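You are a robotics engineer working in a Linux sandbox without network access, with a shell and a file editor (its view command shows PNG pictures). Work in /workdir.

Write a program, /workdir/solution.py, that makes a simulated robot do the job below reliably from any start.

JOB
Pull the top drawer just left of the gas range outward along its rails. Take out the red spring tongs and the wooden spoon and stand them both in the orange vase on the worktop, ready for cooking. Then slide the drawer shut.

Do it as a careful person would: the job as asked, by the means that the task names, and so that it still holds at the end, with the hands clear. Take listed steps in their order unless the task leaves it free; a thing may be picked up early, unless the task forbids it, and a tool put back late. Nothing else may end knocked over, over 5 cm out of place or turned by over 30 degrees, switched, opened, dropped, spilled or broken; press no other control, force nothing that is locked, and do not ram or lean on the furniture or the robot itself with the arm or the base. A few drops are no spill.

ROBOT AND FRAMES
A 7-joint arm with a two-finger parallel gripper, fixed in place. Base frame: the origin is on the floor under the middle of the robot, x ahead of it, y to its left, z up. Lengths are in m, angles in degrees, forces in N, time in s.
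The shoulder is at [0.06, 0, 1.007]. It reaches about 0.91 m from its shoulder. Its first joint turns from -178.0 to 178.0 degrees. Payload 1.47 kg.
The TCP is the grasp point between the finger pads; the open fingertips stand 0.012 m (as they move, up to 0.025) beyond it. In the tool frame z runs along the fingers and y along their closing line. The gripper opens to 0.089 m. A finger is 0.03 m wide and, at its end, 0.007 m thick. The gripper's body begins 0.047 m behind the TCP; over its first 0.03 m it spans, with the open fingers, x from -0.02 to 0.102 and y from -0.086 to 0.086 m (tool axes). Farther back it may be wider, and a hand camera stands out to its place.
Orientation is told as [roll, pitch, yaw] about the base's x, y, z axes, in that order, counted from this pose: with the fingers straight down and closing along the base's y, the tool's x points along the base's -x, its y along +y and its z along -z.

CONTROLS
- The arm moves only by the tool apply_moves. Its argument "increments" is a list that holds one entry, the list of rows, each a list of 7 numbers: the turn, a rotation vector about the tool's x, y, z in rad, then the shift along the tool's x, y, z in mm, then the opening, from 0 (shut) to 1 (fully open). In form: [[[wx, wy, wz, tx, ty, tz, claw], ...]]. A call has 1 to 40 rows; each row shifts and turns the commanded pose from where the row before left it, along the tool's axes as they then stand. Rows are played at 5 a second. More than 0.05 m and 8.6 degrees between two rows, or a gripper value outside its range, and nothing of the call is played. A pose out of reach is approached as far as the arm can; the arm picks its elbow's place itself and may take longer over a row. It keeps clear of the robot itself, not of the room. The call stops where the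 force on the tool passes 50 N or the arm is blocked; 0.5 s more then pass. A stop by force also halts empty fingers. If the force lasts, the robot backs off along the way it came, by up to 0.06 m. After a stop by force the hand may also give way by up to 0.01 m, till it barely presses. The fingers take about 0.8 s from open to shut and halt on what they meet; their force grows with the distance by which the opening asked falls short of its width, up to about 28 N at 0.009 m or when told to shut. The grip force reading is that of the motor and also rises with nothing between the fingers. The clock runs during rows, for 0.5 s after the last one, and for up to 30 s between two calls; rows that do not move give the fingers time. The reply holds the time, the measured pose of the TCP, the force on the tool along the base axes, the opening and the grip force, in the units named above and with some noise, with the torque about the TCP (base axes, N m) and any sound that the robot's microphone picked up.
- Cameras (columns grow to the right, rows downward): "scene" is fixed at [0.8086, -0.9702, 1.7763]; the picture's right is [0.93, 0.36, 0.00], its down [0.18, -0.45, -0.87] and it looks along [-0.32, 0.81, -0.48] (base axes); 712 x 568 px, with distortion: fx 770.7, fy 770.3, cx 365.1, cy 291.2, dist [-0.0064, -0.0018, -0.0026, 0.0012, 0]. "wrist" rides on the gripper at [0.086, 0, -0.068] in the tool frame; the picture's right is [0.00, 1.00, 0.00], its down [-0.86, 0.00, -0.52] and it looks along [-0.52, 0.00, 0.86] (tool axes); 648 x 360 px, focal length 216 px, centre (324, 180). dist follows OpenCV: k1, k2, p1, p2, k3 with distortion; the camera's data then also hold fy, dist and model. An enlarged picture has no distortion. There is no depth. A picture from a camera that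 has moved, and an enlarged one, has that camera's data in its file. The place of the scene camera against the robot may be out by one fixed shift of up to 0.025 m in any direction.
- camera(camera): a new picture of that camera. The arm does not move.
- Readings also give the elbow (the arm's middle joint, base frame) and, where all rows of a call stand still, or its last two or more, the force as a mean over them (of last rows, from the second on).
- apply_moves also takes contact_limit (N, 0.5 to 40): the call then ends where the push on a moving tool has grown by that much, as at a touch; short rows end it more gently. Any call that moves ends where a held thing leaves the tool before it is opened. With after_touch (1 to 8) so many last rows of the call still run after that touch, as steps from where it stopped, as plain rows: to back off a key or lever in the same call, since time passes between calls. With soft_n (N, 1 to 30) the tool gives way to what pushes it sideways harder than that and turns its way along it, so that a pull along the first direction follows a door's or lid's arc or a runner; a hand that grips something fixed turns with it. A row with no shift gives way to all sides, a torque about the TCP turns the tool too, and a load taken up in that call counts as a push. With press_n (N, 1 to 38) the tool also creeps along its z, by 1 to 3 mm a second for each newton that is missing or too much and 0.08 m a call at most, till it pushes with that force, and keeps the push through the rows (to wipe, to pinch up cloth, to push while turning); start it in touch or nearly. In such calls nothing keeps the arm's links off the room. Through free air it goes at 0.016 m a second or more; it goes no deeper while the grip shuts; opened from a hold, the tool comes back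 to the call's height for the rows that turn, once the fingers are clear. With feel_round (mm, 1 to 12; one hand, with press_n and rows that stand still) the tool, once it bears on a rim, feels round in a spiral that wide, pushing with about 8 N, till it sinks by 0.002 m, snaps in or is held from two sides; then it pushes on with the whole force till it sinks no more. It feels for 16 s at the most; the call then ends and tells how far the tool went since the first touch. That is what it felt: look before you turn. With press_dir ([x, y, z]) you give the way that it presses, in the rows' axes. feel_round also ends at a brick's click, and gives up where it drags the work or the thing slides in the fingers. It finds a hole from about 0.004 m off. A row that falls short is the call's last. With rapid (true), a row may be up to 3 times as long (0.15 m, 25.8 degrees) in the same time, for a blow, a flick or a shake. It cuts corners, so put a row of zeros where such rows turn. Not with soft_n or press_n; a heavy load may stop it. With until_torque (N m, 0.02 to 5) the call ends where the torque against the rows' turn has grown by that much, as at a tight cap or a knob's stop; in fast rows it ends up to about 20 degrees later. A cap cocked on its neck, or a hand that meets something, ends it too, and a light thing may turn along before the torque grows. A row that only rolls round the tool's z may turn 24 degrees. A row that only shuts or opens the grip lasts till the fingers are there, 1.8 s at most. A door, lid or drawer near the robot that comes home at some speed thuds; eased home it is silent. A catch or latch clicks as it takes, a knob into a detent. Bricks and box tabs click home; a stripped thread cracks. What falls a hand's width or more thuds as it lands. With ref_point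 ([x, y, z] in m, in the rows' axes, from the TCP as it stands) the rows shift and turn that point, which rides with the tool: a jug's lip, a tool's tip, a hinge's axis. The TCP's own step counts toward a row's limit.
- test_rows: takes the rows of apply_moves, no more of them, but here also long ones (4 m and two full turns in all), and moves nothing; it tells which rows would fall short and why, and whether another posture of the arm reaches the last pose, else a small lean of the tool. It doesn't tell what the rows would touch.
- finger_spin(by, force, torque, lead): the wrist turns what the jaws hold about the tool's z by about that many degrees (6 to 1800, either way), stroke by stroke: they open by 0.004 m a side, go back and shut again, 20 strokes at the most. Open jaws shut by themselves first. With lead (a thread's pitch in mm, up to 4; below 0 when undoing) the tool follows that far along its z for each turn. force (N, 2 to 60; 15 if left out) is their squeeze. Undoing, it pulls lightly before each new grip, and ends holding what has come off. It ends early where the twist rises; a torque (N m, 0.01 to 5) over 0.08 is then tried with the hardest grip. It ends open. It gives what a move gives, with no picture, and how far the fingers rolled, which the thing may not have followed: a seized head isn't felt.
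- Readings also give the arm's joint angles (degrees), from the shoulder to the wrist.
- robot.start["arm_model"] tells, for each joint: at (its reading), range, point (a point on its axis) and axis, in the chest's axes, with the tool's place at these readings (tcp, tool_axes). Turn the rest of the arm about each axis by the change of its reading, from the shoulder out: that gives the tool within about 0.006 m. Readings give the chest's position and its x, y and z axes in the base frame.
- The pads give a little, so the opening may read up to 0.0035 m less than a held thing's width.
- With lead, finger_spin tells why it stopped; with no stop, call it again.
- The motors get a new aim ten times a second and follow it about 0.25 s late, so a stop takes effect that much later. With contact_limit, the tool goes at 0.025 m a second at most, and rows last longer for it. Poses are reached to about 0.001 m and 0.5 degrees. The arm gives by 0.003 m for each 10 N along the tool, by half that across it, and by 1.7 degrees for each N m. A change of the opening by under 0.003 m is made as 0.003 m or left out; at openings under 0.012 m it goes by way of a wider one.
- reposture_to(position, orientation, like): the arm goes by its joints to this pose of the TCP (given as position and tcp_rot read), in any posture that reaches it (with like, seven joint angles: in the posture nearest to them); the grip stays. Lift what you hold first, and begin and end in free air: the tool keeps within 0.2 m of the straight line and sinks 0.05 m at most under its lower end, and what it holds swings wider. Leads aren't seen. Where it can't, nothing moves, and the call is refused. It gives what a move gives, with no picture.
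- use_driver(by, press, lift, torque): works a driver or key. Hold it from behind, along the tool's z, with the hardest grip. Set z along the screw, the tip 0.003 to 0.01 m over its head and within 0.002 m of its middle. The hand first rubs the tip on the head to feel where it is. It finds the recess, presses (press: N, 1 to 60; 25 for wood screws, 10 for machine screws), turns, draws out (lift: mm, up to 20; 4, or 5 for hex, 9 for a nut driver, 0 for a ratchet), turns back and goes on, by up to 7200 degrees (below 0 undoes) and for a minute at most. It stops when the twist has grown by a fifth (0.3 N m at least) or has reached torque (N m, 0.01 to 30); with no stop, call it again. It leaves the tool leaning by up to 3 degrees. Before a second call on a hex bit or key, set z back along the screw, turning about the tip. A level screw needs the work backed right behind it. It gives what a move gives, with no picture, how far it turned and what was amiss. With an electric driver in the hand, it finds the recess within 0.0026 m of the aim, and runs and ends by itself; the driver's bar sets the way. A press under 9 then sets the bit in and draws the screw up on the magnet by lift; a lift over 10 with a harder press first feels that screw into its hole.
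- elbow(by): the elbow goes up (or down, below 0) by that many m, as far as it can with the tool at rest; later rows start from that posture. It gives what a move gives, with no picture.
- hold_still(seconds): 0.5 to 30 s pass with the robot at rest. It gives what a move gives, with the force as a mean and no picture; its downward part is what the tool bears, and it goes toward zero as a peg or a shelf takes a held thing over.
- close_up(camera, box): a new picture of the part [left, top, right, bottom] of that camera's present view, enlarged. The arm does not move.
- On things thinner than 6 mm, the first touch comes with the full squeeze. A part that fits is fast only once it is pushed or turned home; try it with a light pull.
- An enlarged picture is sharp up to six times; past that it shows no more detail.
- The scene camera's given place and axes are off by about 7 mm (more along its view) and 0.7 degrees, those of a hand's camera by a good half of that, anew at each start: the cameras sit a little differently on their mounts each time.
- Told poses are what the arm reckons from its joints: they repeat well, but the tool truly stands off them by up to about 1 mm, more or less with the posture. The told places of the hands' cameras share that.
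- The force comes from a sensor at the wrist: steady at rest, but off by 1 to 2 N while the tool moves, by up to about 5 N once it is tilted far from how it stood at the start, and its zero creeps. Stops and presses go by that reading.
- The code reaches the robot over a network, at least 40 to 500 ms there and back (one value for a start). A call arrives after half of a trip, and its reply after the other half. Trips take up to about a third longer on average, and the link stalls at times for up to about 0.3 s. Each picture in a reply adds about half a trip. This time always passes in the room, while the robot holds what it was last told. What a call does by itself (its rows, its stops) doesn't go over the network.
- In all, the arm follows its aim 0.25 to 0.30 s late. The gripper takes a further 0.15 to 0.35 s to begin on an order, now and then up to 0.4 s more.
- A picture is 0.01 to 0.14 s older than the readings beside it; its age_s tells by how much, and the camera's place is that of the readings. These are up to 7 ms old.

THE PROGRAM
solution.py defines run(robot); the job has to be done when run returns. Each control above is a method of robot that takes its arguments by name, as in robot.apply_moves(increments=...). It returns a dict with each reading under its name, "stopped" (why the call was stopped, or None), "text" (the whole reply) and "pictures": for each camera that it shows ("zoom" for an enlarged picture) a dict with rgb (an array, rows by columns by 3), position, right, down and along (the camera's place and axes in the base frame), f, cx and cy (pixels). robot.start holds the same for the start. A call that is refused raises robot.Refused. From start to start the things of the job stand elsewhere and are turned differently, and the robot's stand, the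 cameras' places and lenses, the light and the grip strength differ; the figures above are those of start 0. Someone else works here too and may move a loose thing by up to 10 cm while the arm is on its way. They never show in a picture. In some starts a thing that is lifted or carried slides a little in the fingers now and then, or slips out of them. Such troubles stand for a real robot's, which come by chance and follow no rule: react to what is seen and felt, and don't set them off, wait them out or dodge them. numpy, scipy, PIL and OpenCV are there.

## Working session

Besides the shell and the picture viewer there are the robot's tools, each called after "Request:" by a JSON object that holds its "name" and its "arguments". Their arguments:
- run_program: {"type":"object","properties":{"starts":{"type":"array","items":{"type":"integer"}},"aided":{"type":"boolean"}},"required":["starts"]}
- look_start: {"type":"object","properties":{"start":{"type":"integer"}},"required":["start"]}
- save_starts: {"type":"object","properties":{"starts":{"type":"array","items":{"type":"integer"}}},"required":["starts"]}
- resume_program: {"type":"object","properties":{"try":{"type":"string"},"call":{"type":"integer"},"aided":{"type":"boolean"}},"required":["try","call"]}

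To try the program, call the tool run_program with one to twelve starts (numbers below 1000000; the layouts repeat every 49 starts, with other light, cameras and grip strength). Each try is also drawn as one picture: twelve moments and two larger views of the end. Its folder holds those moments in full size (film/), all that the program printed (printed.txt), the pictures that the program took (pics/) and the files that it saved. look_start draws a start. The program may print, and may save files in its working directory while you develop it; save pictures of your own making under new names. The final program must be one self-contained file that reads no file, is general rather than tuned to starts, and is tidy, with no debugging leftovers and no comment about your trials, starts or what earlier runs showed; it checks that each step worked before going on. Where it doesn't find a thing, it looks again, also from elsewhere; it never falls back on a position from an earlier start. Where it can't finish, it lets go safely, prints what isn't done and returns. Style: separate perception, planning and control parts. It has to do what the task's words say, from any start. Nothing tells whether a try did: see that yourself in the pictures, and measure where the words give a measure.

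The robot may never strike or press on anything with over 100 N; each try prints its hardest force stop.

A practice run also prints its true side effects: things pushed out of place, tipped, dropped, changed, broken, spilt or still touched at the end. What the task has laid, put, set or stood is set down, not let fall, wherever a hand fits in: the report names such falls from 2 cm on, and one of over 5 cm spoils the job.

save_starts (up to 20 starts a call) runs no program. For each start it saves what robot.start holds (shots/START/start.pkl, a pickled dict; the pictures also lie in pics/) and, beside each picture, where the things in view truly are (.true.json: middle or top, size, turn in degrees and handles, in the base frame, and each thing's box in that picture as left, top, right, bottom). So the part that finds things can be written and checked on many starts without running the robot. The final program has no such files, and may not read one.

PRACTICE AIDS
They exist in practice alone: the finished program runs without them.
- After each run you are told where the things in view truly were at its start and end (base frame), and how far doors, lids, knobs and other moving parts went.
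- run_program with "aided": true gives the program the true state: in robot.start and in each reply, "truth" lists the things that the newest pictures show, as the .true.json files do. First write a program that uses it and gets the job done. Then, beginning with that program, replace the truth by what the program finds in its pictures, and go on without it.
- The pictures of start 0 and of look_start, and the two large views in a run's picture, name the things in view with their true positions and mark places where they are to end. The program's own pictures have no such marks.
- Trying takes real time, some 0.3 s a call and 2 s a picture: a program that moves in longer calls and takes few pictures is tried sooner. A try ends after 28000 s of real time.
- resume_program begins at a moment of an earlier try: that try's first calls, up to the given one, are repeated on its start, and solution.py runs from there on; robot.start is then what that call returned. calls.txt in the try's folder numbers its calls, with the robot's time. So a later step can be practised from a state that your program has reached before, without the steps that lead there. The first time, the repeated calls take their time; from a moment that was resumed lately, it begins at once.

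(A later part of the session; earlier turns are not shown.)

```bash
cd /workdir && cat src/70_job.py
```

```text
# ======================================================================
# Control: the job
# ======================================================================

class Job:
    """The steps of the job, each with its checks and its way of recovering."""

    def __init__(self, robot):
        self.hand = Hand(robot)
        self.cameras = Cameras(robot, self.hand)
        self.home = self.hand.q
        self.kitchen = self.motion = None

    # ------------------------------------------------------------------ moving about

    def insist(self, went_well, complaint=None):
        if not went_well:
            raise Mishap(complaint or self.hand.stopped)

    def go_to(self, posture):
        way = self.motion.route(self.hand.q, posture, hand_shape(self.hand.width))
        self.insist(way, "there is no clear way")
        self.insist(self.hand.swing(way))

    def rest_of(self, way):
        """The poses of a way that are still ahead of the tool."""
        nearest = int(np.argmin([np.linalg.norm(pose.p - self.hand.pose.p) for pose in way]))
        return way[min(nearest + 1, len(way) - 1):]

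    def finish_way(self, way):
        """Goes on to the end of a way, whatever stopped the hand before."""
        return any(self.hand.glide(self.rest_of(way), step=0.02) for _ in range(2))

    def tour(self, lookouts):
        """Takes the hand camera to each of the lookouts that it can reach, pausing there."""
        for eyes, points in lookouts:
            eyes, points = self.kitchen.frame.to_base(eyes), self.kitchen.frame.to_base(points)
            way = plan_view(self.motion, self.hand.q, eyes, points, self.hand.width, not self.cameras.calibrated)
            if way and self.hand.swing(way):
                yield

    def withdraw(self):
        """Takes the hand back to where it started, clear of everything."""
        try:
            self.go_to(self.home)
        except Mishap as mishap:
            print("The arm stays where it is:", mishap)

    # ------------------------------------------------------------------ finding things

    def survey(self):
        """Finds the furniture and the vase: roughly from afar, then exactly from over the worktop's corner."""
        for angle in np.radians([0, -35, 35]):
            if angle:
                self.hand.swing([self.hand.q, self.home + angle * np.eye(7)[0]])
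            views = [self.cameras.scene(), self.cameras.wrist()]
            vase = next((vase for vase in map(find_vase, views) if vase is not None), None)
            if vase is not None:
                self.kitchen = Kitchen(find_kitchen(views, vase)[0], vase, doubt=0.05)
                self.motion = Motion(self.hand.arm, self.kitchen, views[0].camera.p)
                if self.measure_kitchen():
                    return self.align_scene_camera(views[0])
                self.withdraw()
        raise Trouble("the worktop with the vase was not found")

    def align_scene_camera(self, earlier):
        """Measures the scene camera's offset by the vase; an earlier, freer view counts if the vase has stayed put."""
        (offset, match), (old_offset, old_match) = (scene_camera_offset(view, self.kitchen.vase)
                                                    for view in (self.cameras.scene(), earlier))
        stayed = match < 0.5 or np.linalg.norm(offset - old_offset) < 0.012
        self.cameras.scene_offset = old_offset if stayed and old_match > match else offset

    def measure_kitchen(self):
        """Measures the places of the furniture and of the vase; False if either did not show."""
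        kitchen, vases, edges_seen = self.kitchen, [], False
        self.hand.set_width(FULL_OPENING)
        for _ in self.tour(lookout for lookout in finger_lookouts() if not self.cameras.calibrated):
            self.cameras.wrist()
        for _ in self.tour(corner_lookouts(kitchen)):
            rough = not self.cameras.calibrated
            view = self.cameras.wrist()
            vase, match = fit_vase(view, kitchen.vase, 0.1)
            if match > 0.5:
                vases = [other for other in vases if not rough and np.linalg.norm(other - vase) < 0.012] + [vase]
                kitchen.vase = np.mean(vases, 0)
            view.cover_vase(kitchen.vase)
            place, clarity = fit_kitchen(view, kitchen.place, 0.06)
            if clarity.min() > 0.4:
                kitchen.move_to(place)
                kitchen.doubt, edges_seen = 0.0, True
                if len(vases) > 1 and kitchen.frame.to_local(view.camera.p)[0] > 0.025:
                    break
        return bool(vases) and edges_seen

    def track_vase(self, view):
        """Follows the vase in a picture; tells how far it has moved, or None if it does not show."""
        vase, match = fit_vase(view, self.kitchen.vase, 0.01)
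        if match < 0.5:
            vase, match = fit_vase(view, self.kitchen.vase, 0.12)
        if match < 0.5:
            return None
        moved = np.linalg.norm(vase - self.kitchen.vase)
        if moved > (0.004 if match > 0.85 else 0.015):
            self.kitchen.move_vase(vase)
        return moved

    def look_over(self, support, wanted):
        """Notes what lies in the drawer or on the worktop, looking from more places while something is missing."""
        kitchen = self.kitchen
        before = {name: thing for name, thing in kitchen.lying.items() if thing.support == support}
        elsewhere = (set(kitchen.lying) - set(before) - {wanted.name}) | set(kitchen.standing)
        if support == "floor":
            kinds, lookouts = (TONGS, SPOON, TURNER), drawer_lookouts(kitchen)
        else:
            kinds, lookouts = (TONGS, SPOON), worktop_lookouts(kitchen, before.get(wanted.name))
        kinds = [kind for kind in kinds if kind.name not in elsewhere]
        needed = {kind.name for kind in kinds if support == "floor" or kind is wanted}
        views, found = [], {}
        for _ in self.tour(lookouts):
            views.append(self.cameras.wrist())
            if support == "floor":
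                kitchen.pull = measure_pull(views[-1], kitchen, 0.03) or kitchen.pull
            views[-1].cover_kitchen(kitchen)
            found = find_each(kinds, views, lambda views, kind: find_lying(views, kind, kitchen, support))
            if needed <= set(found) or (wanted.name in found and len(views) > 1):
                break
        if wanted.name in before:
            del kitchen.lying[wanted.name]
        kitchen.lying.update(found)
        return found.get(wanted.name)

    def find(self, kind):
        """The utensil as it lies now, or None if it stands in the vase; looked for first where it was last."""
        self.track_vase(self.cameras.scene(self.kitchen.vase))
        self.hand.set_width(FULL_OPENING)
        last = self.kitchen.lying.get(kind.name)
        for support in ("worktop", "floor") if last and last.support == "worktop" else ("floor", "worktop"):
            thing = self.look_over(support, kind)
            if thing:
                return thing
        if not self.check_vase(kind):
            raise Trouble(f"the {kind.name} cannot be found")
        return None

    def check_vase(self, wanted):
        """Notes how the utensils stand in the vase, and forgets any that is not there; True if the wanted one is."""
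        kitchen, found = self.kitchen, {}
        kinds = [kind for kind in (TONGS, SPOON) if kind.name in kitchen.standing or kind is wanted]
        self.hand.set_width(FULL_OPENING)
        views = []
        for _ in self.tour(vase_lookouts(kitchen, self.hand.arm.shoulder)):
            pair = [self.cameras.scene(kitchen.vase), self.cameras.wrist()]
            if self.track_vase(pair[0]) is None:
                self.track_vase(pair[1])
            for view in pair:
                view.cover_vase(kitchen.vase)
            views += pair
            found = find_each(kinds, views, lambda views, kind: find_standing(views, kind, kitchen.vase))
            if len(found) == len(kinds):
                break
        if views:
            kitchen.standing = found
        return wanted.name in kitchen.standing

    # ------------------------------------------------------------------ the drawer

    def open_drawer(self):
        self.slide_drawer(min(DRAWER_TRAVEL - 0.01, widest_pull(self.kitchen, 0.004)))
        if self.kitchen.pull < 0.08:
            raise Trouble("the drawer would not open")

    def shut_drawer(self):
        self.slide_drawer(0.0)
        if self.kitchen.pull > 0:
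            raise Trouble("the drawer would not shut")

    def slide_drawer(self, goal):
        """Slides the drawer to the goal by its handle, or by its front board where the handle is out of reach."""
        failed = []
        for _ in range(7):
            if abs(self.kitchen.pull - goal) <= (0.015 if goal else 0):
                return
            plan = next_slide(self.motion, self.hand.q, goal, failed)
            try:
                self.insist(plan, "no grip is within reach")
                self.slide_once(plan)
            except Mishap as mishap:
                print("The drawer:", mishap)
                failed = failed + [plan.grip.R] if plan else []
                self.find_drawer()

    def find_drawer(self):
        """Measures anew where the drawer's front stands."""
        kitchen = self.kitchen
        if kitchen.pull < 0.01:
            self.measure_kitchen()
            return
        for _ in self.tour(drawer_lookouts(kitchen)):
            pull = measure_pull(self.cameras.wrist(), kitchen, 0.1)
            if pull:
                kitchen.pull = pull
                return

    def slide_once(self, plan):
        kitchen, hand = self.kitchen, self.hand
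        hand.set_width(plan.opening)
        self.go_to(plan.posture)
        try:
            self.insist(hand.glide([plan.grip.backed(0.03)], step=0.02) and hand.glide([plan.grip], contact_limit=8))
            hand.set_width(0)
            self.insist(0.007 < hand.width < plan.opening - 0.012, "it is not between the fingers")
            start, gripped = kitchen.pull, hand.pose
            lag = 0.004 * np.sign(plan.goal - start)
            slid = hand.glide([gripped.shifted((start - (plan.goal or 0.02) - lag) * kitchen.u)], step=0.016)
            home = slid and plan.goal == 0 and self.press_home()
            kitchen.pull = max(start + (gripped.p - hand.pose.p) @ kitchen.u - lag, 0.001)
            if home and kitchen.pull < 0.015:
                kitchen.pull = 0.0
        finally:
            hand.set_width(plan.opening)
            hand.glide([hand.pose.backed(0.07)])

    def press_home(self):
        """Eases the drawer in till it stops; True once a harder push takes it no farther."""
        hand = self.hand
        for attempt, force in enumerate((10, 16, 24, 32)):
            before = hand.pose.p
            stopped = not hand.shift(0.035 * self.kitchen.u, step=0.004, contact_limit=force)
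            if attempt and stopped and (hand.pose.p - before) @ self.kitchen.u < 0.003:
                return True
        return False

    # ------------------------------------------------------------------ the utensils

    def bring_to_vase(self, kind):
        """Moves the utensil, by as many grips as that takes, till it is seen standing in the vase."""
        planner, unplanned = UtensilPlanner(self.motion, kind), 0
        for _ in range(12):
            thing = self.find(kind)
            if not thing:
                return
            move = planner.next_move(self.hand.q, thing)
            if not move:
                unplanned += 1
                if unplanned == 3:
                    raise Trouble(f"no grip on the {kind.name} is within reach")
                if unplanned == 1:
                    planner.widen()
                continue
            try:
                self.carry_out(thing, move)
            except Mishap as mishap:
                print(f"The {kind.name}: {mishap}")
                planner.shun(move.grip)
                if self.hand.holding:
                    self.set_aside(thing, move.grip)
            if kind.name in self.kitchen.standing:
                return
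        raise Trouble(f"the {kind.name} would not go into the vase")

    def carry_out(self, thing, move):
        self.take(thing, move)
        if not move.carry:
            return self.drag(move)
        self.lift(thing, move)
        if move.laid:
            return self.lay(move)
        self.stand(thing.kind, move)
        self.insist(self.check_vase(thing.kind), "it does not stand in the vase")

    def take(self, thing, move):
        """Goes down to the utensil till the fingertips touch what it lies on, and closes the jaws."""
        hand, grip, way = self.hand, move.grip, move.pick.way_in
        hand.set_width(grip.opening)
        self.go_to(move.pick.first)
        self.insist(self.motion.can_follow(hand.q, way + move.pick.way_out, hand_shape(grip.opening)),
                    "the arm cannot follow the way")
        self.aim(thing, grip)
        above = sum(pose.p[2] > way[-1].p[2] + 0.03 for pose in way)
        try:
            self.insist(hand.glide(way[:above], contact_limit=10))
            aside = self.aim(thing, grip)
            down = [pose.shifted(aside) for pose in way[above - 1:]]
            hand.glide([*down, down[-1].shifted(-0.005 * UP)], contact_limit=3)
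            self.insist(hand.pose.p[2] < down[-1].p[2] + 0.005, "the fingers met something on their way down")
            hand.shift(0.0006 * UP)
            level = hand.pose.p[2]
            hand.set_width(0)
            self.check_hold(grip)
            self.insist(not grip.firm or hand.pose.p[2] < level + 0.003, "it is wedged under the fingers")
        except Mishap:
            hand.set_width(grip.opening)
            self.finish_way(way[::-1])
            raise
        del self.kitchen.lying[thing.kind.name]

    def aim(self, thing, grip):
        """Checks that the utensil still lies where it was seen, and tells the shift that centres the jaws on it."""
        view, tongs = self.cameras.wrist(), self.kitchen.lying.get(TONGS.name)
        view.cover_kitchen(self.kitchen)
        if tongs and thing.kind is not TONGS:
            view.cover_tongs(tongs.pose)
        place = np.array([np.clip(grip.tool.p[0], 0, thing.kind.length), 0, 0])
        sighting = fit_lying(Matcher(thing.kind, [view]), thing, 0.008, place[0])
        if sighting.shown < 16:
            return np.zeros(3)
        along, across, _ = thing.pose.to_local(sighting.pose.to_base(place)) - place
        turned = np.linalg.norm(turn_between(thing.pose.R, sighting.pose.R))
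        self.insist(sighting.sure and abs(along) < 0.018 and abs(across) < 0.008 and turned < 0.07,
                    "it does not lie where it was seen")
        aside = across * thing.pose.R[:, 1]
        return aside if grip_gap(self.motion, Thing(thing.kind, thing.pose.shifted(aside)), grip) > 0.002 else aside / 3

    def check_hold(self, grip):
        self.insist(0.4 * grip.width < self.hand.width < 1.3 * grip.width + 0.004, "it is not between the fingers")

    def let_go(self, grip, laid, way_out):
        self.hand.set_width(grip.opening)
        self.finish_way(way_out)
        self.kitchen.lying[laid.kind.name] = laid

    def drag(self, move):
        self.hand.glide([pose.shifted(0.002 * UP) for pose in move.pick.way_out[1:]], contact_limit=8)
        self.let_go(move.grip, move.laid, move.pick.way_out + move.put.way_out)

    def lift(self, thing, move):
        """Lifts the utensil into free air; if it is caught on the way, puts it back."""
        hand, way = self.hand, move.pick.way_out
        if hand.glide(way[1:], contact_limit=10):
            return self.check_hold(move.grip)
        reason = hand.stopped
        hand.rest(0.5)
        if hand.holding:
            hand.glide(self.rest_of(way[::-1]), contact_limit=6)
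            self.let_go(move.grip, thing, move.pick.way_in[::-1])
        else:
            self.finish_way(way)
        raise Mishap(reason)

    def carry(self, move):
        self.insist(self.hand.swing([self.hand.q, *move.carry[1:]]))
        self.insist(self.hand.holding, "it is not between the fingers")

    def lay(self, move):
        hand, way = self.hand, move.put.way_in
        self.carry(move)
        self.insist(self.motion.can_follow(hand.q, way, hand_shape(move.grip.width)), "the arm cannot follow the way")
        if hand.glide(way[:-2], step=0.02, contact_limit=8):
            hand.glide([*way[-2:], way[-1].shifted(-0.008 * UP)], contact_limit=5)
        if hand.holding and hand.pose.p[2] > way[-1].p[2] + 0.015:
            self.finish_way(way[::-1])
            raise Mishap("something is in the way of laying it down")
        self.let_go(move.grip, move.laid, move.put.way_out)

    def held_now(self, kind, grip, scene):
        """The grip with the utensil's pose in it as the cameras show that."""
        tool, views = self.hand.pose, [scene, self.cameras.wrist()]
        for view in views:
            view.cover_kitchen(self.kitchen)
        sighting = fit_held(views, kind, tool, grip.held)
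        if not sighting.sure:
            return grip
        held = tool.inverse().carry(sighting.pose)
        return grip._replace(held=held, tool=held.inverse())

    def set_aside(self, thing, grip):
        """Lays a utensil that is still in the hand on the worktop or, failing that, on whatever is under it."""
        for _ in range(3):
            seen = self.held_now(thing.kind, grip, self.cameras.scene(self.kitchen.vase))
            move = lay_held(self.motion, self.hand.q, thing, seen) or lay_held(self.motion, self.hand.q, thing, grip)
            try:
                self.insist(move, "there is no place to lay it")
                return self.lay(move)
            except Mishap as mishap:
                print(f"The {thing.kind.name}: {mishap}")
                if not self.hand.holding:
                    return
        self.hand.shift(-0.5 * UP, contact_limit=4)
        self.hand.set_width(grip.opening)
        self.hand.glide([self.hand.pose.backed(0.08)], contact_limit=8)

    def stand(self, kind, move):
        """Stands the held utensil in the vase, planning anew after each try that does not reach its floor."""
        gripped, self.kitchen.snags = move.grip, np.zeros((0, 4))
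        for attempt in range(6):
            grip, done = self.try_to_stand(kind, move, gripped, 0.016 if attempt < 3 else 0.035)
            if done:
                return
            move = stand_held(self.motion, self.hand.q, kind, grip)
            self.insist(move, "it cannot be stood in the vase as it is held")
        raise Mishap("it does not reach the vase's floor")

    def lower(self, way, axis):
        """Lowers the held utensil along the way till it bears on something, giving way to pushes from the side."""
        hand, free = self.hand, self.hand.torque
        ahead = [*way, way[-1].shifted(-0.015 * axis)]
        for _ in range(4):
            hand.glide(ahead, contact_limit=3)
            push = np.cross(UP, hand.torque - free)
            if not hand.holding or hand.pose.p[2] < way[-1].p[2] + 0.012 or np.linalg.norm(push) < 0.06:
                return
            aside = 0.004 * unit(push)
            ahead = [pose.shifted(aside) for pose in ahead if pose.p[2] < hand.pose.p[2] - 0.003]
            hand.shift(aside + 0.003 * UP)

    def hover(self, kind, move, gripped):
        """Brings the held utensil over the vase's mouth, steering by how the cameras show both.

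        Tells the grip as it was last seen, and the way from beside the vase to its floor, or None if that is not clear.
        """
        hand, kitchen, motion, planned_vase = self.hand, self.kitchen, self.motion, self.kitchen.vase
        grip, way, shape = move.grip, move.put.way_in, hand_shape(move.grip.width)
        moved = self.track_vase(self.cameras.scene(kitchen.vase))
        if (moved or 0) > 0.015 or not motion.can_follow(hand.q, way, shape):
            return grip, None
        for _ in range(3):
            self.insist(hand.glide(self.rest_of(way[:HOVER_STEP + 1]), step=0.02))
            scene = self.cameras.scene(kitchen.vase)
            self.track_vase(scene)
            grip = self.held_now(kind, gripped, scene)
            way_back = way[HOVER_STEP::-1]
            way = [tool.carry(move.grip.held).shifted(kitchen.vase - planned_vase).carry(grip.held.inverse())
                   for tool in move.put.way_in]
            if not (motion.path_gap(way, shape, ignore=tuple(kitchen.standing)) > 0
                    and motion.path_gap(way, shape) > -NUDGE - 0.002
                    and motion.can_follow(hand.q, way[HOVER_STEP:], shape)):
                self.insist(self.finish_way(way_back))
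                return grip, None
            if np.linalg.norm(way[HOVER_STEP].to_base(grip.held.p) - hand.pose.to_base(grip.held.p)) < 0.01:
                break
        return grip, way

    def try_to_stand(self, kind, move, gripped, tolerance):
        """One try at the vase; tells the grip as it was last seen, and whether the utensil was left standing."""
        hand, kitchen = self.hand, self.kitchen
        self.carry(move)
        grip, way = self.hover(kind, move, gripped)
        if not way:
            return grip, False
        self.lower(way[HOVER_STEP:], way[-1].carry(grip.held).R[:, 0])
        if not hand.holding:
            self.leave_vase(kind, move)
            raise Mishap("it has slipped out at the vase")
        grip = self.held_now(kind, gripped, self.cameras.scene(kitchen.vase))
        standing = hand.pose.carry(grip.held)
        passing = standing.p + standing.R[:, 0] * (VASE_NECK_Z - standing.p[2]) / standing.R[2, 0]
        if standing.p[2] < VASE_FLOOR_Z + tolerance and np.linalg.norm((passing - kitchen.vase)[:2]) < 0.033:
            kitchen.standing[kind.name] = Thing(kind, standing)
            self.leave_vase(kind, move)
            return grip, True
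        kitchen.snags = np.vstack([kitchen.snags, [*standing.p, 0.008]])
        self.insist(self.finish_way(way[::-1]))
        return grip, False

    def leave_vase(self, kind, move):
        """Opens the jaws and draws the hand off the utensil, from wherever the lowering has ended.

        The spoon's bowl would catch behind half-open pads, so they open fully as soon as there is room.
        """
        hand, away = self.hand, move.put.way_out
        way = [hand.pose.shifted(pose.p - away[0].p) for pose in away]
        hand.set_width(move.grip.opening)
        if kind is SPOON:
            hand.glide([room_to_open(self.motion, way)])
            hand.set_width(FULL_OPENING)
        self.finish_way(way)


def run(robot):
    job, undone = Job(robot), {}

    def attempt(what, step, *arguments):
        try:
            step(*arguments)
            undone.pop(what, None)
        except Trouble as trouble:
            undone[what] = f"{what} ({trouble})"
        return what not in undone

    if attempt("the whole job", job.survey):
        if attempt("opening the drawer and standing the utensils in the vase", job.open_drawer):
            for kind in 2 * (TONGS, SPOON):
                if kind.name not in job.kitchen.standing:
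                    attempt(f"standing the {kind.name} in the vase", job.bring_to_vase, kind)
            for kind in (TONGS, SPOON):
                what = f"standing the {kind.name} in the vase"
                if kind.name not in job.kitchen.standing:
                    undone.setdefault(what, what)
        attempt("shutting the drawer", job.shut_drawer)
        job.withdraw()
    print("Not done: " + "; ".join(undone.values()) if undone
          else "Done: the tongs and the spoon stand in the vase, and the drawer is shut.")
```

```bash
cd /workdir && cat src/40_motion.py src/42_views.py src/60_control.py
```

```text
# ======================================================================
# Planning: clear postures and ways
# ======================================================================

ARM_CLEARANCE = 0.012
JOINT_MARGIN = np.radians(7)


class Visit(NamedTuple):
    """The tool's way from free air to a place and away again, with the arm's postures along both."""
    postures: np.ndarray
    way_in: list
    way_out: list
    cost: float

    @property
    def first(self):
        return self.postures[0]

    @property
    def last(self):
        return self.postures[-1]


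class Motion:
    """Finds postures and ways that keep the arm, the hand and its load clear of everything."""

    def __init__(self, arm, kitchen, scene_camera):
        self.arm, self.kitchen, self.scene_camera = arm, kitchen, scene_camera
        self.random = np.random.default_rng(0)

    def hand_gaps(self, p, R, shape, pull=None, ignore=()):
        """Clearance of a shape that rides with the tool, for each of the tool's poses."""
        points = shape[:, :3] @ R.transpose(0, 2, 1) + p[:, None]
        return (self.kitchen.gaps(points, pull, ignore) - shape[:, 3]).min(1)

    def path_gap(self, path, shape, pull=None, ignore=()):
        return self.hand_gaps(*stacked(path), shape, pull, ignore).min()

    def arm_gaps(self, q, shape, pull=None):
        """Clearance of the links from the room, and of the links and the hand from the robot itself."""
        arm = self.arm
        centres, p, R = arm.shape_at(q)
        link, radii = arm.link_of, arm.radii
        hand = shape[:, :3] @ R.transpose(0, 2, 1) + p[:, None]
        moving = link >= 2
        room = (self.kitchen.gaps(centres[:, moving], pull) - radii[moving]).min(1)
        points = np.concatenate([centres[:, moving], hand], 1)
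        sizes = np.concatenate([radii[moving], shape[:, 3]])
        stand = np.minimum(box_gaps(points, STAND_BOXES), sphere_gaps(points, MAST[:, :3], MAST[:, 3]))
        gaps = [room, (stand - sizes).min(1)]
        for outer, inner in ((link >= 3, link == 0), (link >= 5, link <= 2)):
            gaps.append((sphere_gaps(centres[:, outer], centres[:, inner], radii[inner]) - radii[outer]).min(1))
        gaps.append((sphere_gaps(hand, centres[:, link <= 4], radii[link <= 4]) - shape[:, 3]).min(1))
        gaps.append((sphere_gaps(hand, centres[:, link == 5], radii[link == 5]) - shape[:, 3]).min(1) + 0.02)
        return np.min(gaps, 0)

    def postures(self, p, R, count):
        """Several postures for each of the poses, with the index of the pose that each one reaches."""
        index = np.repeat(np.arange(len(p)), count)
        wrist = p - 0.25 * R[:, :, 2] - self.arm.shoulder
        seeds = self.random.uniform(-1, 1, (len(index), 7)) * [1.5, 0.8, 1.5, 0.5, 2.6, 1.2, 2.4]
        seeds += [0, 0, 0, 1.9, 0, 0.7, 0]
        seeds[:, 0] += np.arctan2(wrist[:, 1], wrist[:, 0])[index]
        seeds = np.clip(seeds, *self.arm.limits.T)
        q, arrived = self.arm.solve(p[index], R[index], seeds, 25, JOINT_MARGIN * 1.5)
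        return q[arrived], index[arrived]

    def follow(self, q, p, R, shape, pull=None, margin=JOINT_MARGIN):
        """Postures along tool paths, and each step's clearance (negative where the arm cannot follow)."""
        postures, kept = self.arm.track(p, R, q)
        kept = np.logical_and.accumulate(kept & (self.arm.margin(postures) > margin), 1)
        gaps = np.full(kept.shape, -1.0)
        if kept.any():
            pulls = None if pull is None else np.broadcast_to(pull, kept.shape)[kept]
            gaps[kept] = self.arm_gaps(postures[kept], shape, pulls)
        return postures, gaps

    def can_follow(self, q, path, shape):
        """Whether the arm, from the posture that it truly has, can take the tool along the path."""
        p, R = stacked([subdivide([self.arm.pose_at(q), *path])])
        return self.follow(q[None], p, R, shape, margin=JOINT_MARGIN / 4)[1].min() > ARM_CLEARANCE / 3

    def hidden_share(self, q, shape, points):
        """For each posture, how many of the points the robot hides from the scene camera."""
        centres, p, R = self.arm.shape_at(q)
        centres = np.concatenate([centres, shape[:, :3] @ R.transpose(0, 2, 1) + p[:, None]], 1) - self.scene_camera
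        radii, rays = np.concatenate([self.arm.radii, shape[:, 3]]), points - self.scene_camera
        along = centres @ unit(rays).T
        blocked = (centres ** 2).sum(-1, keepdims=True) - along ** 2 < radii[:, None] ** 2
        return (blocked & (along < np.linalg.norm(rays, axis=1))).any(1).mean(-1)

    def options(self, paths, shape, pull=None, count=16):
        """Ways for the arm to follow tool paths of equal length: path index, postures and clearances."""
        p, R = stacked(paths)
        q, index = self.postures(p[:, 0], R[:, 0], count)
        if len(q) == 0:
            return index, np.zeros((0, p.shape[1], 7)), np.zeros((0, p.shape[1]))
        pulls = None if pull is None else np.broadcast_to(pull, p.shape[:2])[index]
        return (index, *self.follow(q, p[index], R[index], shape, pulls))

    def strain(self, postures, gaps):
        """A cost for tight clearances, joints near their limits and fast swings along a path."""
        swing = np.abs(np.diff(postures, axis=1, prepend=postures[:, :1])).max((1, 2))
        return (40 * np.maximum(0.045 - gaps.min(1), 0)
                + 3 * np.maximum(0.45 - self.arm.margin(postures).min(1), 0)
                + 4 * np.maximum(swing - 0.2, 0)
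                + 0.5 * np.maximum(np.abs(postures[..., 1]).max(1) - 1.0, 0))

    def visits(self, ways_in, ways_out, shape_in, shape_out, costs, count):
        """The cheapest ways for the arm to come in along a path and leave along its partner."""
        index, postures, gaps = self.options(ways_in, shape_in, count=count)
        good = gaps.min(1, initial=1) > ARM_CLEARANCE
        if not good.any():
            return []
        index, postures, gaps = index[good], postures[good], gaps[good]
        p, R = stacked(ways_out)
        leaving, leaving_gaps = self.follow(postures[:, -1], p[index], R[index], shape_out)
        postures = np.concatenate([postures, leaving], 1)
        total = np.asarray(costs)[index] + self.strain(postures, np.concatenate([gaps, leaving_gaps], 1))
        return [Visit(postures[k], ways_in[index[k]], ways_out[index[k]], total[k])
                for k in np.argsort(total) if leaving_gaps[k].min() > ARM_CLEARANCE]

    def free(self, q, shape, clearance):
        """Whether each posture is clear enough to pass through."""
        p, R = self.arm.tool_at(q)
        return (self.hand_gaps(p, R, shape) > clearance) & (self.arm_gaps(q, shape) > ARM_CLEARANCE)

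    def route(self, start, goal, shape, clearance=0.02):
        """Corner postures of a clear way through the joints, or None."""
        ends = np.array([start, goal])
        end_gaps = self.hand_gaps(*self.arm.tool_at(ends), shape)
        end_arm_gaps = self.arm_gaps(ends, shape)

        def clear(first, second):
            q = np.linspace(first, second, int(np.abs(second - first).max() / 0.04) + 2)
            slack = 0.04 * np.abs(q[:, None] - ends).max(2) - 0.002
            hand_needs = np.minimum(clearance, (end_gaps + slack).min(1))
            arm_needs = np.minimum(ARM_CLEARANCE + 0.008, (end_arm_gaps + slack).min(1))
            for part in (slice(2, None, 5), slice(None)):
                if len(q[part]) and not (
                        (self.hand_gaps(*self.arm.tool_at(q[part]), shape) > hand_needs[part]).all()
                        and (self.arm_gaps(q[part], shape) > arm_needs[part]).all()):
                    return False
            return True

        if clear(start, goal):
            return [start, goal]
        corners = self._grow_trees(start, goal, shape, clearance, clear)
        if corners is None:
            return None
        for _ in range(25):
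            i, j = sorted(self.random.choice(len(corners) - 1, 2, replace=len(corners) < 3))
            first = corners[i] + self.random.random() * (corners[i + 1] - corners[i])
            second = corners[j] + self.random.random() * (corners[j + 1] - corners[j])
            if i < j and clear(first, second):
                corners = corners[:i + 1] + [first, second] + corners[j + 1:]
        way = [0]
        while way[-1] < len(corners) - 1:
            way.append(next(j for j in range(len(corners) - 1, way[-1], -1)
                            if j == way[-1] + 1 or clear(corners[way[-1]], corners[j])))
        return [corners[i] for i in way]

    def _grow_trees(self, start, goal, shape, clearance, clear):
        """Joins two postures by growing a tree of clear moves from each."""
        low, high = (self.arm.limits + [JOINT_MARGIN, -JOINT_MARGIN]).T
        shares = self.random.random((900, 1))
        spread = np.linspace(0.25, 1.2, 900)[:, None]
        samples = np.clip(start + shares * (goal - start) + spread * self.random.normal(size=(900, 7)), low, high)
        samples = samples[self.free(samples, shape, clearance) & (self.arm.tool_at(samples)[0][:, 2] > 0.8)]
        trees = [[[start]], [[goal]]]
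        for number, sample in enumerate(samples[:250]):
            side = number % 2
            branch = min(trees[side], key=lambda way: np.linalg.norm(way[-1] - sample))
            reach = sample - branch[-1]
            node = branch[-1] + reach * min(1, 0.8 / np.abs(reach).max())
            if not clear(branch[-1], node):
                continue
            trees[side].append(branch + [node])
            other = min(trees[1 - side], key=lambda way: np.linalg.norm(way[-1] - node))
            if clear(node, other[-1]):
                way = branch + [node] + other[::-1]
                return way[::-1] if side else way
        return None


def backed_share(kitchen, tool, width):
    """How much of the worse placed finger the hand camera would see against the white worktop."""
    eye = tool.to_base(CAMERA_PLACE)
    rays = tool.to_base(finger_outline(width).points) - eye
    u, v, _ = kitchen.frame.to_local(eye + rays * (WORKTOP_Z - eye[2]) / np.minimum(rays[:, 2:], -1e-3)).T
    return ((u > 0.05) & (u < 0.7) & (v > -0.17) & (v < 0.8)).reshape(2, -1).mean(1).min()


def plan_view(motion, now, eyes, points, width, backdrop):
    """A way to a posture in which the hand camera shows the points from one of the places, or None.

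    With backdrop, those are preferred in which the fingers stand out against the worktop.
    """
    shape, aim_axes = hand_shape(width), tool_axes([-0.36, 0, 1], [1, 0, 0])
    poses, costs = [], []
    for rank, eye in enumerate(eyes):
        sight = tool_axes(points.mean(0) - eye, [1, 0.01, 0.02])
        for roll in np.radians(np.arange(0, 360, 30)):
            axes = sight @ turn(roll * UP) @ aim_axes.T
            pose = Pose(eye - axes @ CAMERA_PLACE, axes)
            if motion.path_gap([pose], shape) > 0.03:
                poses.append([pose])
                costs.append(8 * (1 - shown_share(pose, points, width)) + 0.1 * rank
                             - 6 * backdrop * backed_share(motion.kitchen, pose, width))
    if not poses:
        return None
    index, postures, gaps = motion.options(poses, shape, count=8)
    if len(index) == 0:
        return None
    costs = (np.array(costs)[index] + motion.strain(postures, gaps)
             + 0.25 * np.linalg.norm(postures[:, 0] - now, axis=1))
    for k in [k for k in np.argsort(costs) if gaps[k, 0] > ARM_CLEARANCE + 0.008][:4]:
        way = motion.route(now, postures[k, 0], shape)
        if way:
            return way
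    return None


# A lookout is a list of places for the hand camera and a list of points for it to show, in the kitchen's axes.

def finger_lookouts():
    """Across the worktop, which then lies behind the fingers."""
    return [([(u, v, z) for z in (1.24, 1.18) for u in (0.08, 0.14) for v in sides], [(*aim, WORKTOP_Z)])
            for aim, sides in (((0.36, 0.2), (0.0, -0.08, 0.08)), ((0.42, 0.05), (0.03, 0.12, 0.2)))]


def corner_lookouts(kitchen):
    """Over the worktop's corner by the range, with the vase in sight."""
    points = [(0, -0.2, WORKTOP_Z), (0, 0.25, WORKTOP_Z), (0.35, -0.2, WORKTOP_Z), (0, 0, WORKTOP_Z),
              kitchen.frame.to_local(kitchen.vase + 0.08 * UP)]
    shifts = list(product((0, -0.04), (0, 0.05), (0, -0.07, 0.07)))
    return [([(u + back, v + aside, z + rise) for back, rise, aside in shifts], points)
            for u, v, z in ((0.09, 0, 1.27), (0.09, -0.05, 1.24), (0.07, 0.06, 1.22), (0.1, 0, 1.3))]


def drawer_lookouts(kitchen):
    """Over the open drawer, then from its front under the worktop, then from its sides."""
    front = FRONT_U[0] - kitchen.pull
    whole = list(product((front + 0.035, 0.03), (-0.16, 0, 0.16), [TRAY_FLOOR_Z])) + [(front, 0, FRONT_TOP_Z)]
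    deep = list(product((-0.05, 0.2), (-0.16, 0, 0.16), [TRAY_FLOOR_Z]))
    return [([(front / 2 - 0.02, v, z) for z in (1.04, 1.09) for v in (0, -0.04, 0.04)], whole),
            ([(max(front, -0.18), v, z) for z in (0.95, 0.98, 1.02) for v in (0, -0.05, 0.05)], deep),
            *(([(front / 2, side * v, z) for z in (1.04, 1.09) for v in (0.1, 0.06)], whole) for side in (-1, 1))]


def worktop_lookouts(kitchen, expected):
    """Over the place where a utensil is expected, if any, then over each part of the worktop."""
    middles = [kitchen.frame.to_local(expected.ends.mean(0))[:2]] if expected else []
    return [([(u - back, v, z) for back in (0, 0.08, 0.16) for z in (1.22, 1.28)],
             list(product((u - 0.15, u, u + 0.15), (v - 0.15, v, v + 0.15), [WORKTOP_Z])))
            for u, v in middles + [(0.15, -0.05), (0.15, 0.2), (0.35, 0.05)]]


def vase_lookouts(kitchen, shoulder):
    """Beside the vase, toward the robot and to either side of that."""
    vase, toward = kitchen.frame.to_local(kitchen.vase), unit((shoulder - kitchen.vase) * [1, 1, 0]) @ kitchen.frame.R
    points = [vase + (0, 0, height) for height in (0.05, 0.17, 0.24, 0.3)]
    return [([vase + turn(np.radians(bearing + aside) * UP) @ toward * distance + 0.3 * UP
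              for distance in (0.26, 0.32) for aside in (0, -15, 15)], points) for bearing in (0, -40, 40)]


# ======================================================================
# Control: the hand and the cameras
# ======================================================================

class Hand:
    """Moves the robot and keeps its latest readings."""

    def __init__(self, robot):
        self.robot, self.arm = robot, Arm(robot.start)
        self._note(robot.start)
        self.claw = float(np.clip(self.width / FULL_OPENING, 0, 1))

    def _note(self, reply):
        turned = Rotation.from_euler("xyz", reply["tcp_rot"], degrees=True).as_matrix()
        self.pose = Pose(np.array(reply["position"], float), turned @ FINGERS_DOWN)
        self.q = np.radians(reply["joint angles"])
        self.width = round(float(reply["grip_width"]), 4)
        self.torque = np.array(reply["torque"], float)
        self.stopped = reply["stopped"]
        return not self.stopped

    def _play(self, rows, **options):
        try:
            return all(self._note(self.robot.apply_moves(increments=[rows[first:first + 40]], **options))
                       for first in range(0, len(rows), 40))
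        except self.robot.Refused as refusal:
            self.stopped = str(refusal)
            return False

    @property
    def holding(self):
        return self.claw == 0 and self.width > 0.002

    def glide(self, poses, step=0.03, **options):
        """Straight moves of the tool through the poses; False if they were stopped or fell short."""
        path = subdivide([self.pose, *poses], step, 7.0)
        rows = [[*map(float, first.R.T @ turn_between(first.R, second.R)),
                 *map(float, 1000 * first.to_local(second.p)), self.claw]
                for first, second in zip(path, path[1:])]
        if self._play(rows, **options) and np.linalg.norm(self.pose.p - path[-1].p) > 0.012:
            self.stopped = "the arm fell short"
        return not self.stopped

    def shift(self, shift, **options):
        return self.glide([self.pose.shifted(shift)], **options)

    def set_width(self, width):
        self.claw = float(np.clip(width / FULL_OPENING, 0, 1))
        return self._play([[0.0] * 6 + [self.claw]])

    def rest(self, seconds):
        self._note(self.robot.hold_still(seconds=seconds))

    def swing(self, corners):
        """Moves by the joints through the corner postures, in hops that stay near a straight line."""
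        return all(self._hop(first, second) for first, second in zip(corners, corners[1:]))

    def _hop(self, first, second, depth=0):
        places = self.arm.tool_at(np.linspace(first, second, 11))[0]
        bulge = np.linalg.norm(places - np.linspace(places[0], places[-1], 11), axis=1).max()
        sink = min(places[0, 2], places[-1, 2]) - places[:, 2].min()
        if bulge < 0.08 and sink < 0.025 and np.abs(second - first).max() < 1.6:
            goal = self.arm.pose_at(second)
            with warnings.catch_warnings():
                warnings.simplefilter("ignore")
                angles = Rotation.from_matrix(goal.R @ FINGERS_DOWN).as_euler("xyz", degrees=True)
            try:
                return self._note(self.robot.reposture_to(
                    position=goal.p.tolist(), orientation=angles.tolist(), like=np.degrees(second).tolist()))
            except self.robot.Refused as refusal:
                self.stopped = str(refusal)
                if depth >= 3:
                    return False
        middle = (first + second) / 2
        return self._hop(first, middle, depth + 1) and self._hop(middle, second, depth + 1)


class Cameras:
    """Takes pictures, with each camera put where it truly is and the robot's own body marked in them."""

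    def __init__(self, robot, hand):
        self.robot, self.hand = robot, hand
        self.wrist_error, self.scene_offset = np.zeros(4), np.zeros(3)
        self.finger_views, self.calibrated = [], False
        self.told_scene = View(robot.start["pictures"]["scene"])

    def _picture(self, camera):
        return self.robot.camera(camera=camera)["pictures"][camera]

    def _links(self):
        arm = self.hand.arm
        return np.column_stack([arm.shape_at(self.hand.q[None])[0][0], arm.radii])

    def _calibrate(self, view):
        """Measures how the hand camera sits on its mount, if the fingers show clearly enough in the view."""
        if hand_camera_error([view])[1] >= 20:
            self.finger_views.append(view)
            self.wrist_error, clarity = hand_camera_error(self.finger_views)
            self.calibrated = clarity >= 45

    def wrist(self):
        shot = self._picture("wrist"), self.hand.pose, self.hand.width
        if not self.calibrated and self.hand.width > 0.9 * FULL_OPENING:
            self._calibrate(View(*shot))
        view = View(*shot)
        view.correct(self.wrist_error)
        view.cover_hand()
        view.cover_spheres(np.vstack([self._links()[self.hand.arm.link_of < 5], MAST]))
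        return view

    def scene(self, vase=None):
        """The scene camera's view; with the vase's place, a close-up of that and the space above it."""
        if vase is None:
            view = View(self._picture("scene"))
        else:
            middle, depth = self.told_scene.project(vase + 0.18 * UP - self.scene_offset)
            reach = 0.3 * self.told_scene.focal / depth
            box = np.clip([middle - reach, middle + reach], 0, self.told_scene.size).astype(int).ravel().tolist()
            view = View(self.robot.close_up(camera="scene", box=box)["pictures"]["zoom"])
        view.camera = view.camera.shifted(self.scene_offset)
        view.cover_spheres(np.vstack([self._links(), self.hand.pose.place(hand_shape(self.hand.width)), MAST]))
        return view
```

```bash
cd /workdir && cat /tmp/b.py; echo ------; cat dev/cases.py; echo ------; cat dev/plan_all.py; echo -----; cat dev/states.py; echo -----; cat dev/lib.py; echo ----; cat dev/clean.py; echo ----; cat dev/p9.py dev/spy.py
```

```text
exec(open('/workdir/dev/clean.py').read())
C=Clean('022_start532746'); k,m=C.k,C.m; k.pull=.2507
L=pickle.load(open('/tmp/l86.pkl','rb')); k.lying={n:Thing(KINDS[n],Pose(*p)) for n,p in L.items()}
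th=k.lying['tongs']; P=UtensilPlanner(m,TONGS); P.rooms=vase_rooms(m,TONGS)
for name,G in (('stand',P.standing_grips),('move',P.moving_grips)):
    ok=[(g,grip_gap(m,th,g)) for g in G]; ok=[(g,x) for g,x in ok if x>.003]; n=0; cnt=[len(ok),0,0,0]
    for g,x in ok:
        tool=th.pose.carry(g.tool); e=way_up(m,th,tool,hand_shape(g.opening),False); l=e and way_up(m,th,tool,g.loaded_shape(TONGS),True)
        v=l and ground_visits(m,th,g,True); cnt[1]+=bool(e); cnt[2]+=bool(l); cnt[3]+=bool(v)
        if n<10 or l: print(name,gdesc(g),'gap %.3f'%x,bool(e),bool(l),bool(v)); n+=1
    print(name,cnt)
print(len(list(drag_places(m,th))))
------
exec(open('/workdir/dev/lib.py').read())
import time
SUR={int(k):v for k,v in json.load(open('/workdir/dev/survey.json')).items()}
def case(s):
    k=true_kitchen(s); st=start_of(s%49); arm=Arm(st); m=Motion(arm,k,np.array(st['pictures']['scene']['position'])); k.pull=min(.39,widest_pull(k,.006))
    d=SUR.get(s)
    if not d or 'tongs' not in d:
        keys=[x for x in sorted(SUR) if 'tongs' in SUR[x]]; d=SUR[keys[s%len(keys)]]
    T={}
    for kind in (TONGS,SPOON,TURNER):
        u,v,yaw=d[kind.name]; a=k.angle+np.radians(yaw); c=k.at(u-k.pull,v,0)
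        if kind is TONGS: c=c-.014*heading(a+np.pi/2)-.0065*heading(a)
        T[kind.name]=Thing.lying(kind,c,a,TRAY_FLOOR_Z); k.lying[kind.name]=T[kind.name]
    return k,m,T,np.radians(st['joint angles']),d
def gdesc(g):
    c=g.tool.p+g.tool.R[:,2]*g.tool.p[2]/-g.tool.R[2,2]
    return 'L%.3f y%+.2f tilt%+.0f cam%+d roll%+.0f'%(c[0],c[1],np.degrees(np.arcsin(-g.tool.R[0,2])),np.sign(g.tool.R[0,0]),np.degrees(np.arctan2(g.tool.R[1,2],-g.tool.R[2,2])))
def gdesc(g):
    c=g.tool.p+g.tool.R[:,2]*g.tool.p[2]/-g.tool.R[2,2]; z=g.held.R[:,0]
    return 'L%.0f y%.0f t%.0f c%d r%.0f'%(c[0]*1e3,c[1]*1e3,np.degrees(np.arcsin(-z[2])),np.sign(z[0]),np.degrees(np.arccos(np.clip(g.tool.R[:,1]@g.held.R[1],-1,1))))
------
exec(open('/workdir/dev/cases.py').read())
for s in map(int,sys.argv[1:]):
    k,m,T,q,d=case(s); out=[]; 
    for kind in (TONGS,SPOON):
        t0=time.time(); P=UtensilPlanner(m,kind); th=T[kind.name]; msg=[]
        for _ in range(5):
            mv=P.next_move(q,th)
            if not mv: P.widen(); msg.append("(wide)"); mv=P.next_move(q,th)
            if not mv: msg.append("NONE"); break
            msg.append(('stand' if not mv.laid else 'lay' if mv.carry else 'drag')+' '+gdesc(mv.grip)+' %.1f/%.1f'%(mv.pick.cost,mv.put.cost)); q=mv.put.last
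            if not mv.laid:
                p=mv.put.way_in[-1].carry(mv.grip.held); k.standing[kind.name]=Thing(kind,p)
                w=k.vase+np.arange(.03,.3,.04)[:,None]*UP; msg.append('hid%.1f'%m.hidden_share(mv.put.postures[HOVER_STEP][None],hand_shape(.01),w)[0]); break
            th=mv.laid; k.lying[kind.name]=th
        out.append('%s %.0fs: '%(kind.name[0],time.time()-t0)+', '.join(msg))
        del k.lying[kind.name]
    print(s,' | '.join(out),flush=True)
-----
exec(open('/workdir/dev/cases.py').read())
KINDS={k.name:k for k in (TONGS,SPOON,TURNER)}
def states(run): return pickle.load(open(f'/workdir/runs/{run}/states.pkl','rb'))
def restore(run,S):
    s=int(run.split('start')[1]); st=start_of(s%49); k=Kitchen(S['place'],S['vase']); k.pull=S['pull']; k.snags=S['snags']
    k.lying={n:Thing(KINDS[n],Pose(*p)) for n,p in S['lying'].items()}; k.standing={n:Thing(KINDS[n],Pose(*p)) for n,p in S['standing'].items()}
    m=Motion(Arm(st),k,np.array(st['pictures']['scene']['position'])); g=S.get('grip')
    return k,m,S['q'],KINDS[S['kind']],g and Grip(Pose(*g[0]),Pose(*g[1]),*g[2:])
-----
import sys,glob,pickle,os,json
sys.path.insert(0,'/workdir')
_src=''.join(open(f).read() for f in sorted(glob.glob('/workdir/src/*.py')))
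exec(compile(_src,'/tmp/all.py','exec'))
open('/tmp/all.py','w').write(_src)
from layouts import layout, start as start_of
def true_kitchen(s):
    H,u,v,V,_=layout(s%49); return Kitchen([H[0],H[1],np.arctan2(u[1],u[0])],np.array([V[0],V[1],WORKTOP_Z]))
def pics(run):
    L=pickle.load(open(f'/workdir/runs/{run}/log.pkl','rb')); T={}; out=[]; last={}
    for n,(c,kw,rep) in enumerate(L):
        for t in rep.get('truth',[]) or []: T[t['name']]=t
        last={**last,**rep}
        for name,p in (rep.get('pictures') or {}).items():
            out.append((n,name,p,last,dict(T)))
    return out
def save(name,im): cv2.imwrite(name,np.ascontiguousarray(im[...,::-1]) if im.ndim==3 else im)
def tagged(run):
    """pictures of a run with the TAG that preceded them: (tag,cam,picture,readings,truth,n)"""
    tags=[l.split()[1] for l in open(f'/workdir/runs/{run}/calls.log') if l.startswith('TAG')]
    P=[p for p in pics(run) if p[0]>0]
    return tags,P
def tool_of(st):
    R=Rotation.from_euler('xyz',st['tcp_rot'],degrees=True).as_matrix()@FINGERS_DOWN; return Pose(np.array(st['position']),R)
def gam(im,g=.6): return (255*(np.asarray(im)/255)**g).astype(np.uint8)
def grid(ims,cols):
    h=max(i.shape[0] for i in ims); w=max(i.shape[1] for i in ims); ims=[np.pad(i,((0,h-i.shape[0]),(0,w-i.shape[1]),(0,0))) for i in ims]
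    ims+=[ims[0]*0]*(-len(ims)%cols); return np.vstack([np.hstack(ims[i:i+cols]) for i in range(0,len(ims),cols)])
----
# views from the saved pictures of a clean (unlogged) run
exec(open('/workdir/dev/states.py').read())
from PIL import Image
def picture(run,name):
    d=json.load(open(f'/workdir/runs/{run}/pics/{name}.json')); d['rgb']=np.array(Image.open(f'/workdir/runs/{run}/pics/{name}.png').convert('RGB')); return d
def names(run,kind): return sorted(f[:-4] for f in os.listdir(f'/workdir/runs/{run}/pics') if f.endswith(kind+'.png'))
def tool_from(p):
    cam=View(p).camera; return cam.carry(Pose(CAMERA_PLACE,Rotation.from_matrix(WRIST_AXES).as_matrix()).inverse())
class Clean:
    def __init__(s,run):
        s.run=run; s.start=int(run.split('start')[1]); s.k=true_kitchen(s.start); good=[]; s.err=np.zeros(4)
        for n in names(run,'wrist')[1:8]:
            p=picture(run,n); v=View(p,tool_from(p),.0888)
            if hand_camera_error([v])[1]>=20:
                good.append(v); s.err,c=hand_camera_error(good)
                if c>=45: break
        s.off=scene_camera_offset(View(picture(run,names(run,'scene')[-1])),s.k.vase)[0]
        st=start_of(s.start%49); s.m=Motion(Arm(st),s.k,np.array(st['pictures']['scene']['position'])); s.q=np.radians(st['joint angles'])
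    def wrist(s,n,w=.0888):
        p=picture(s.run,'%03d_wrist'%n); v=View(p,tool_from(p),w); v.correct(s.err); v.cover_hand(); return v
    def zoom(s,n,tool=None,w=.004):
        v=View(picture(s.run,'%03d_zoom'%n)); v.camera=v.camera.shifted(s.off)
        if tool: v.cover_spheres(tool.place(hand_shape(w)))
        return v
def draw(v,things,scale=1):
    im=cv2.resize(gam(v.rgb,.75),None,fx=scale,fy=scale)
    for t in things:
        for x,y in v.project(t.pose.to_base(LOOKS[t.kind.name].ribs[:,:3]))[0]: cv2.circle(im,(int((x+.5)*scale),int((y+.5)*scale)),1,(0,255,0),-1)
    return im
----

# ---- dev tracing only (truth is read for the log, never used by the program)
def true_thing(T,kind):
    t=T.get(kind.name)
    if not t: return None
    a=np.radians(t['yaw']); c=np.array(t['centre'])
    if kind is TONGS:
        h=np.array(t['handles'][0]); s=np.sign((h-c)@heading(a+np.pi/2))
        c=c+s*.0125*heading(a+np.pi/2)-.009*heading(a)
    return Thing.lying(kind,c,a,WORKTOP_Z if c[2]>.9 else TRAY_FLOOR_Z)
def gdesc(g):
    c=g.tool.p+g.tool.R[:,2]*g.tool.p[2]/-g.tool.R[2,2]; z=g.held.R[:,0]
    return 'L%.0f t%.0f c%d r%.0f'%(c[0]*1e3,np.degrees(np.arcsin(-z[2])),np.sign(z[0]),np.degrees(np.arccos(np.clip(g.tool.R[:,1]@g.held.R[1],-1,1))))
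def mm(x): return np.round(np.array(x)*1000).astype(int).tolist()
_print=print
def print(*a,**k): log('PRINT',*a); _print(*a,end=' | ')
def _wrap(cls,name,after=None,before=None):
    f=getattr(cls,name)
    def g(s,*a,**k):
        log('>',name,*([before(s,*a)] if before else []))
        try: r=f(s,*a,**k)
        except (Mishap,Trouble) as e: log('<',name,'RAISES',e); raise
        if after:
            try: log('<',name,after(s,r,*a))
            except Exception as e: log('<',name,'logerr',repr(e))
        return r
    setattr(cls,name,g)
def _T(s): return s.hand.robot.truth
def _a_survey(s,r):
    k=s.kitchen; d=_T(s)['pan cabinet right drawer']; u=-unit(d['axis'])
    return 'kitchen err',mm(k.frame.to_local(d['handles'][0])[:2]),round(np.degrees(np.cross(u,k.u)[2]),2),'vase',mm((k.vase-_T(s)['vase']['centre'])[:2]),'cal',s.cameras.calibrated,'cam',mm(s.cameras.wrist_error),'scene',mm(s.cameras.scene_offset)
def _a_look(s,r,support,wanted):
    k=s.kitchen; out=[support,'pull %.3f true %.3f'%(k.pull,_T(s)['pan cabinet right drawer']['now'])]
    for n,th in k.lying.items():
        t=true_thing(_T(s),th.kind); e=t.pose.to_local(th.ends)-[[0,0,0],[th.kind.length,0,0]]
        out.append('%s %s tilt%s at %s'%(n[:3],mm([e[0,0],e[0,1],e[1,1]]),_T(s)[n]['tilt'],np.round(k.frame.to_local(t.ends)[:,:2].ravel(),2).tolist()))
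    return 'FOUND' if r else 'NONE',out
def _b_carry(s,thing,move):
    d=('stand' if not move.laid else 'lay' if move.carry else 'drag')+' '+gdesc(move.grip); _print(thing.kind.name[0].upper()+':'+d.split(' c')[0],end=' '); return thing.kind.name,d,'cost %.1f %.1f'%(move.pick.cost,move.put.cost)
def _a_held(s,r,kind,grip,scene):
    tool=s.hand.pose; p=tool.carry(r.held); t=_T(s)[kind.name]
    return 'UNSURE' if r is grip else '','foot moved',mm(r.held.p-grip.held.p),'foot-vase',mm(p.p-s.kitchen.vase),'true handle in model',mm(p.to_local(t['handles'][0])),'true foot z',t['foot_top_z'][0]
def _a_check(s,r,*a):
    k=s.kitchen; return [(n[:3],'foot',mm(th.pose.p-k.vase),'handle',mm(th.pose.to_local(_T(s)[n]['handles'][0])),_T(s)[n]['foot_top_z']) for n,th in k.standing.items()]
_wrap(Job,'survey',_a_survey); _wrap(Job,'look_over',_a_look); _wrap(Job,'carry_out',None,_b_carry); _wrap(Job,'held_now',_a_held); _wrap(Job,'check_vase',_a_check)
_wrap(Job,'aim',lambda s,r,*a:mm(r)); _wrap(Job,'track_vase',lambda s,r,*a:(r and round(r,3),mm((s.kitchen.vase-_T(s)['vase']['centre'])[:2])))
_wrap(Job,'slide_once',lambda s,r,p:'goal %.3f pull %.3f'%(p.goal,s.kitchen.pull)); _wrap(Job,'try_to_stand',lambda s,r,*a:(r[1],r[1] or _print('(retry)',end=' '))[0])
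for _n in ('lift','lay','drag','set_aside','withdraw','press_home','lower','find_drawer'): _wrap(Job,_n)
_STATES=[]
def _state(what,k,q,**more):
    pl=lambda D:{n:(t.pose.p,t.pose.R) for n,t in D.items()}
    _STATES.append(dict(what=what,place=k.place,vase=k.vase,pull=k.pull,lying=pl(k.lying),standing=pl(k.standing),snags=k.snags,q=q,line=len(_LOG),**more))
_nm=UtensilPlanner.next_move
def _nm2(s,now,thing):
    _state('move',s.motion.kitchen,now,kind=thing.kind.name); r=_nm(s,now,thing); _STATES[-1]['ok']=bool(r); return r
UtensilPlanner.next_move=_nm2
_sh=stand_held
def stand_held(m,now,kind,grip):
    _state('held',m.kitchen,now,kind=kind.name,grip=(tuple(grip.tool),tuple(grip.held),*grip[2:])); r=_sh(m,now,kind,grip); _STATES[-1]['ok']=bool(r); return r
_run=run
def run(robot):
    robot=Spy(robot)
    try: _run(robot)
    except Exception:
        import traceback; log(traceback.format_exc()); _print(traceback.format_exc()[-700:])
    finally: robot.save(); _pickle.dump(_STATES,open('states.pkl','wb'))

import pickle as _pickle, time as _time
_LOG=[]
def log(*a): _LOG.append(' '.join(str(x) for x in a))
class Spy:
    """dev only: logs every call"""
    def __init__(s,robot):
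        s._r=robot; s.start=robot.start; s.Refused=robot.Refused; s.log=[('start',{},robot.start)]; s.truth={}; s._t(robot.start); s.n=0; s.cpu=_time.process_time()
    def _t(s,rep):
        for t in rep.get('truth',[]) or []: s.truth[t['name']]=t
    def __getattr__(s,name):
        f=getattr(s._r,name)
        def g(**kw):
            cpu=_time.process_time()-s.cpu
            try: rep=f(**kw)
            except s.Refused as e:
                log('  REFUSED',name,e,np.round(kw.get('like',[]),0)); raise
            s.cpu=_time.process_time()
            s.n+=1; s._t(rep); s.log.append((name,kw,rep))
            if 'position' in rep and name not in('camera','close_up'):
                log('  #%d %s t%.0f'%(s.n,name[:5],rep['t']),'cpu%.0f'%cpu if cpu>2 else '',rep['position'],'F',rep['force'],'T',rep['torque'] if 'contact_limit' in kw else '','w',rep['grip_width'],'q',np.round(rep['joint angles']).astype(int).tolist(),('dq%.0f'%np.abs(np.array(kw['like'])-rep['joint angles']).max()) if 'like' in kw else '',{k:v for k,v in kw.items() if k in('contact_limit','soft_n')} or '','STOP '+rep['stopped'][:110] if rep['stopped'] else '',[l for l in rep['text'].split('\n') if 'sound' in l or 'heard' in l] or '')
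            return rep
        return g
    def save(s):
        _pickle.dump(s.log,open('log.pkl','wb')); open('calls.log','w').write('\n'.join(_LOG)+'\n')
```

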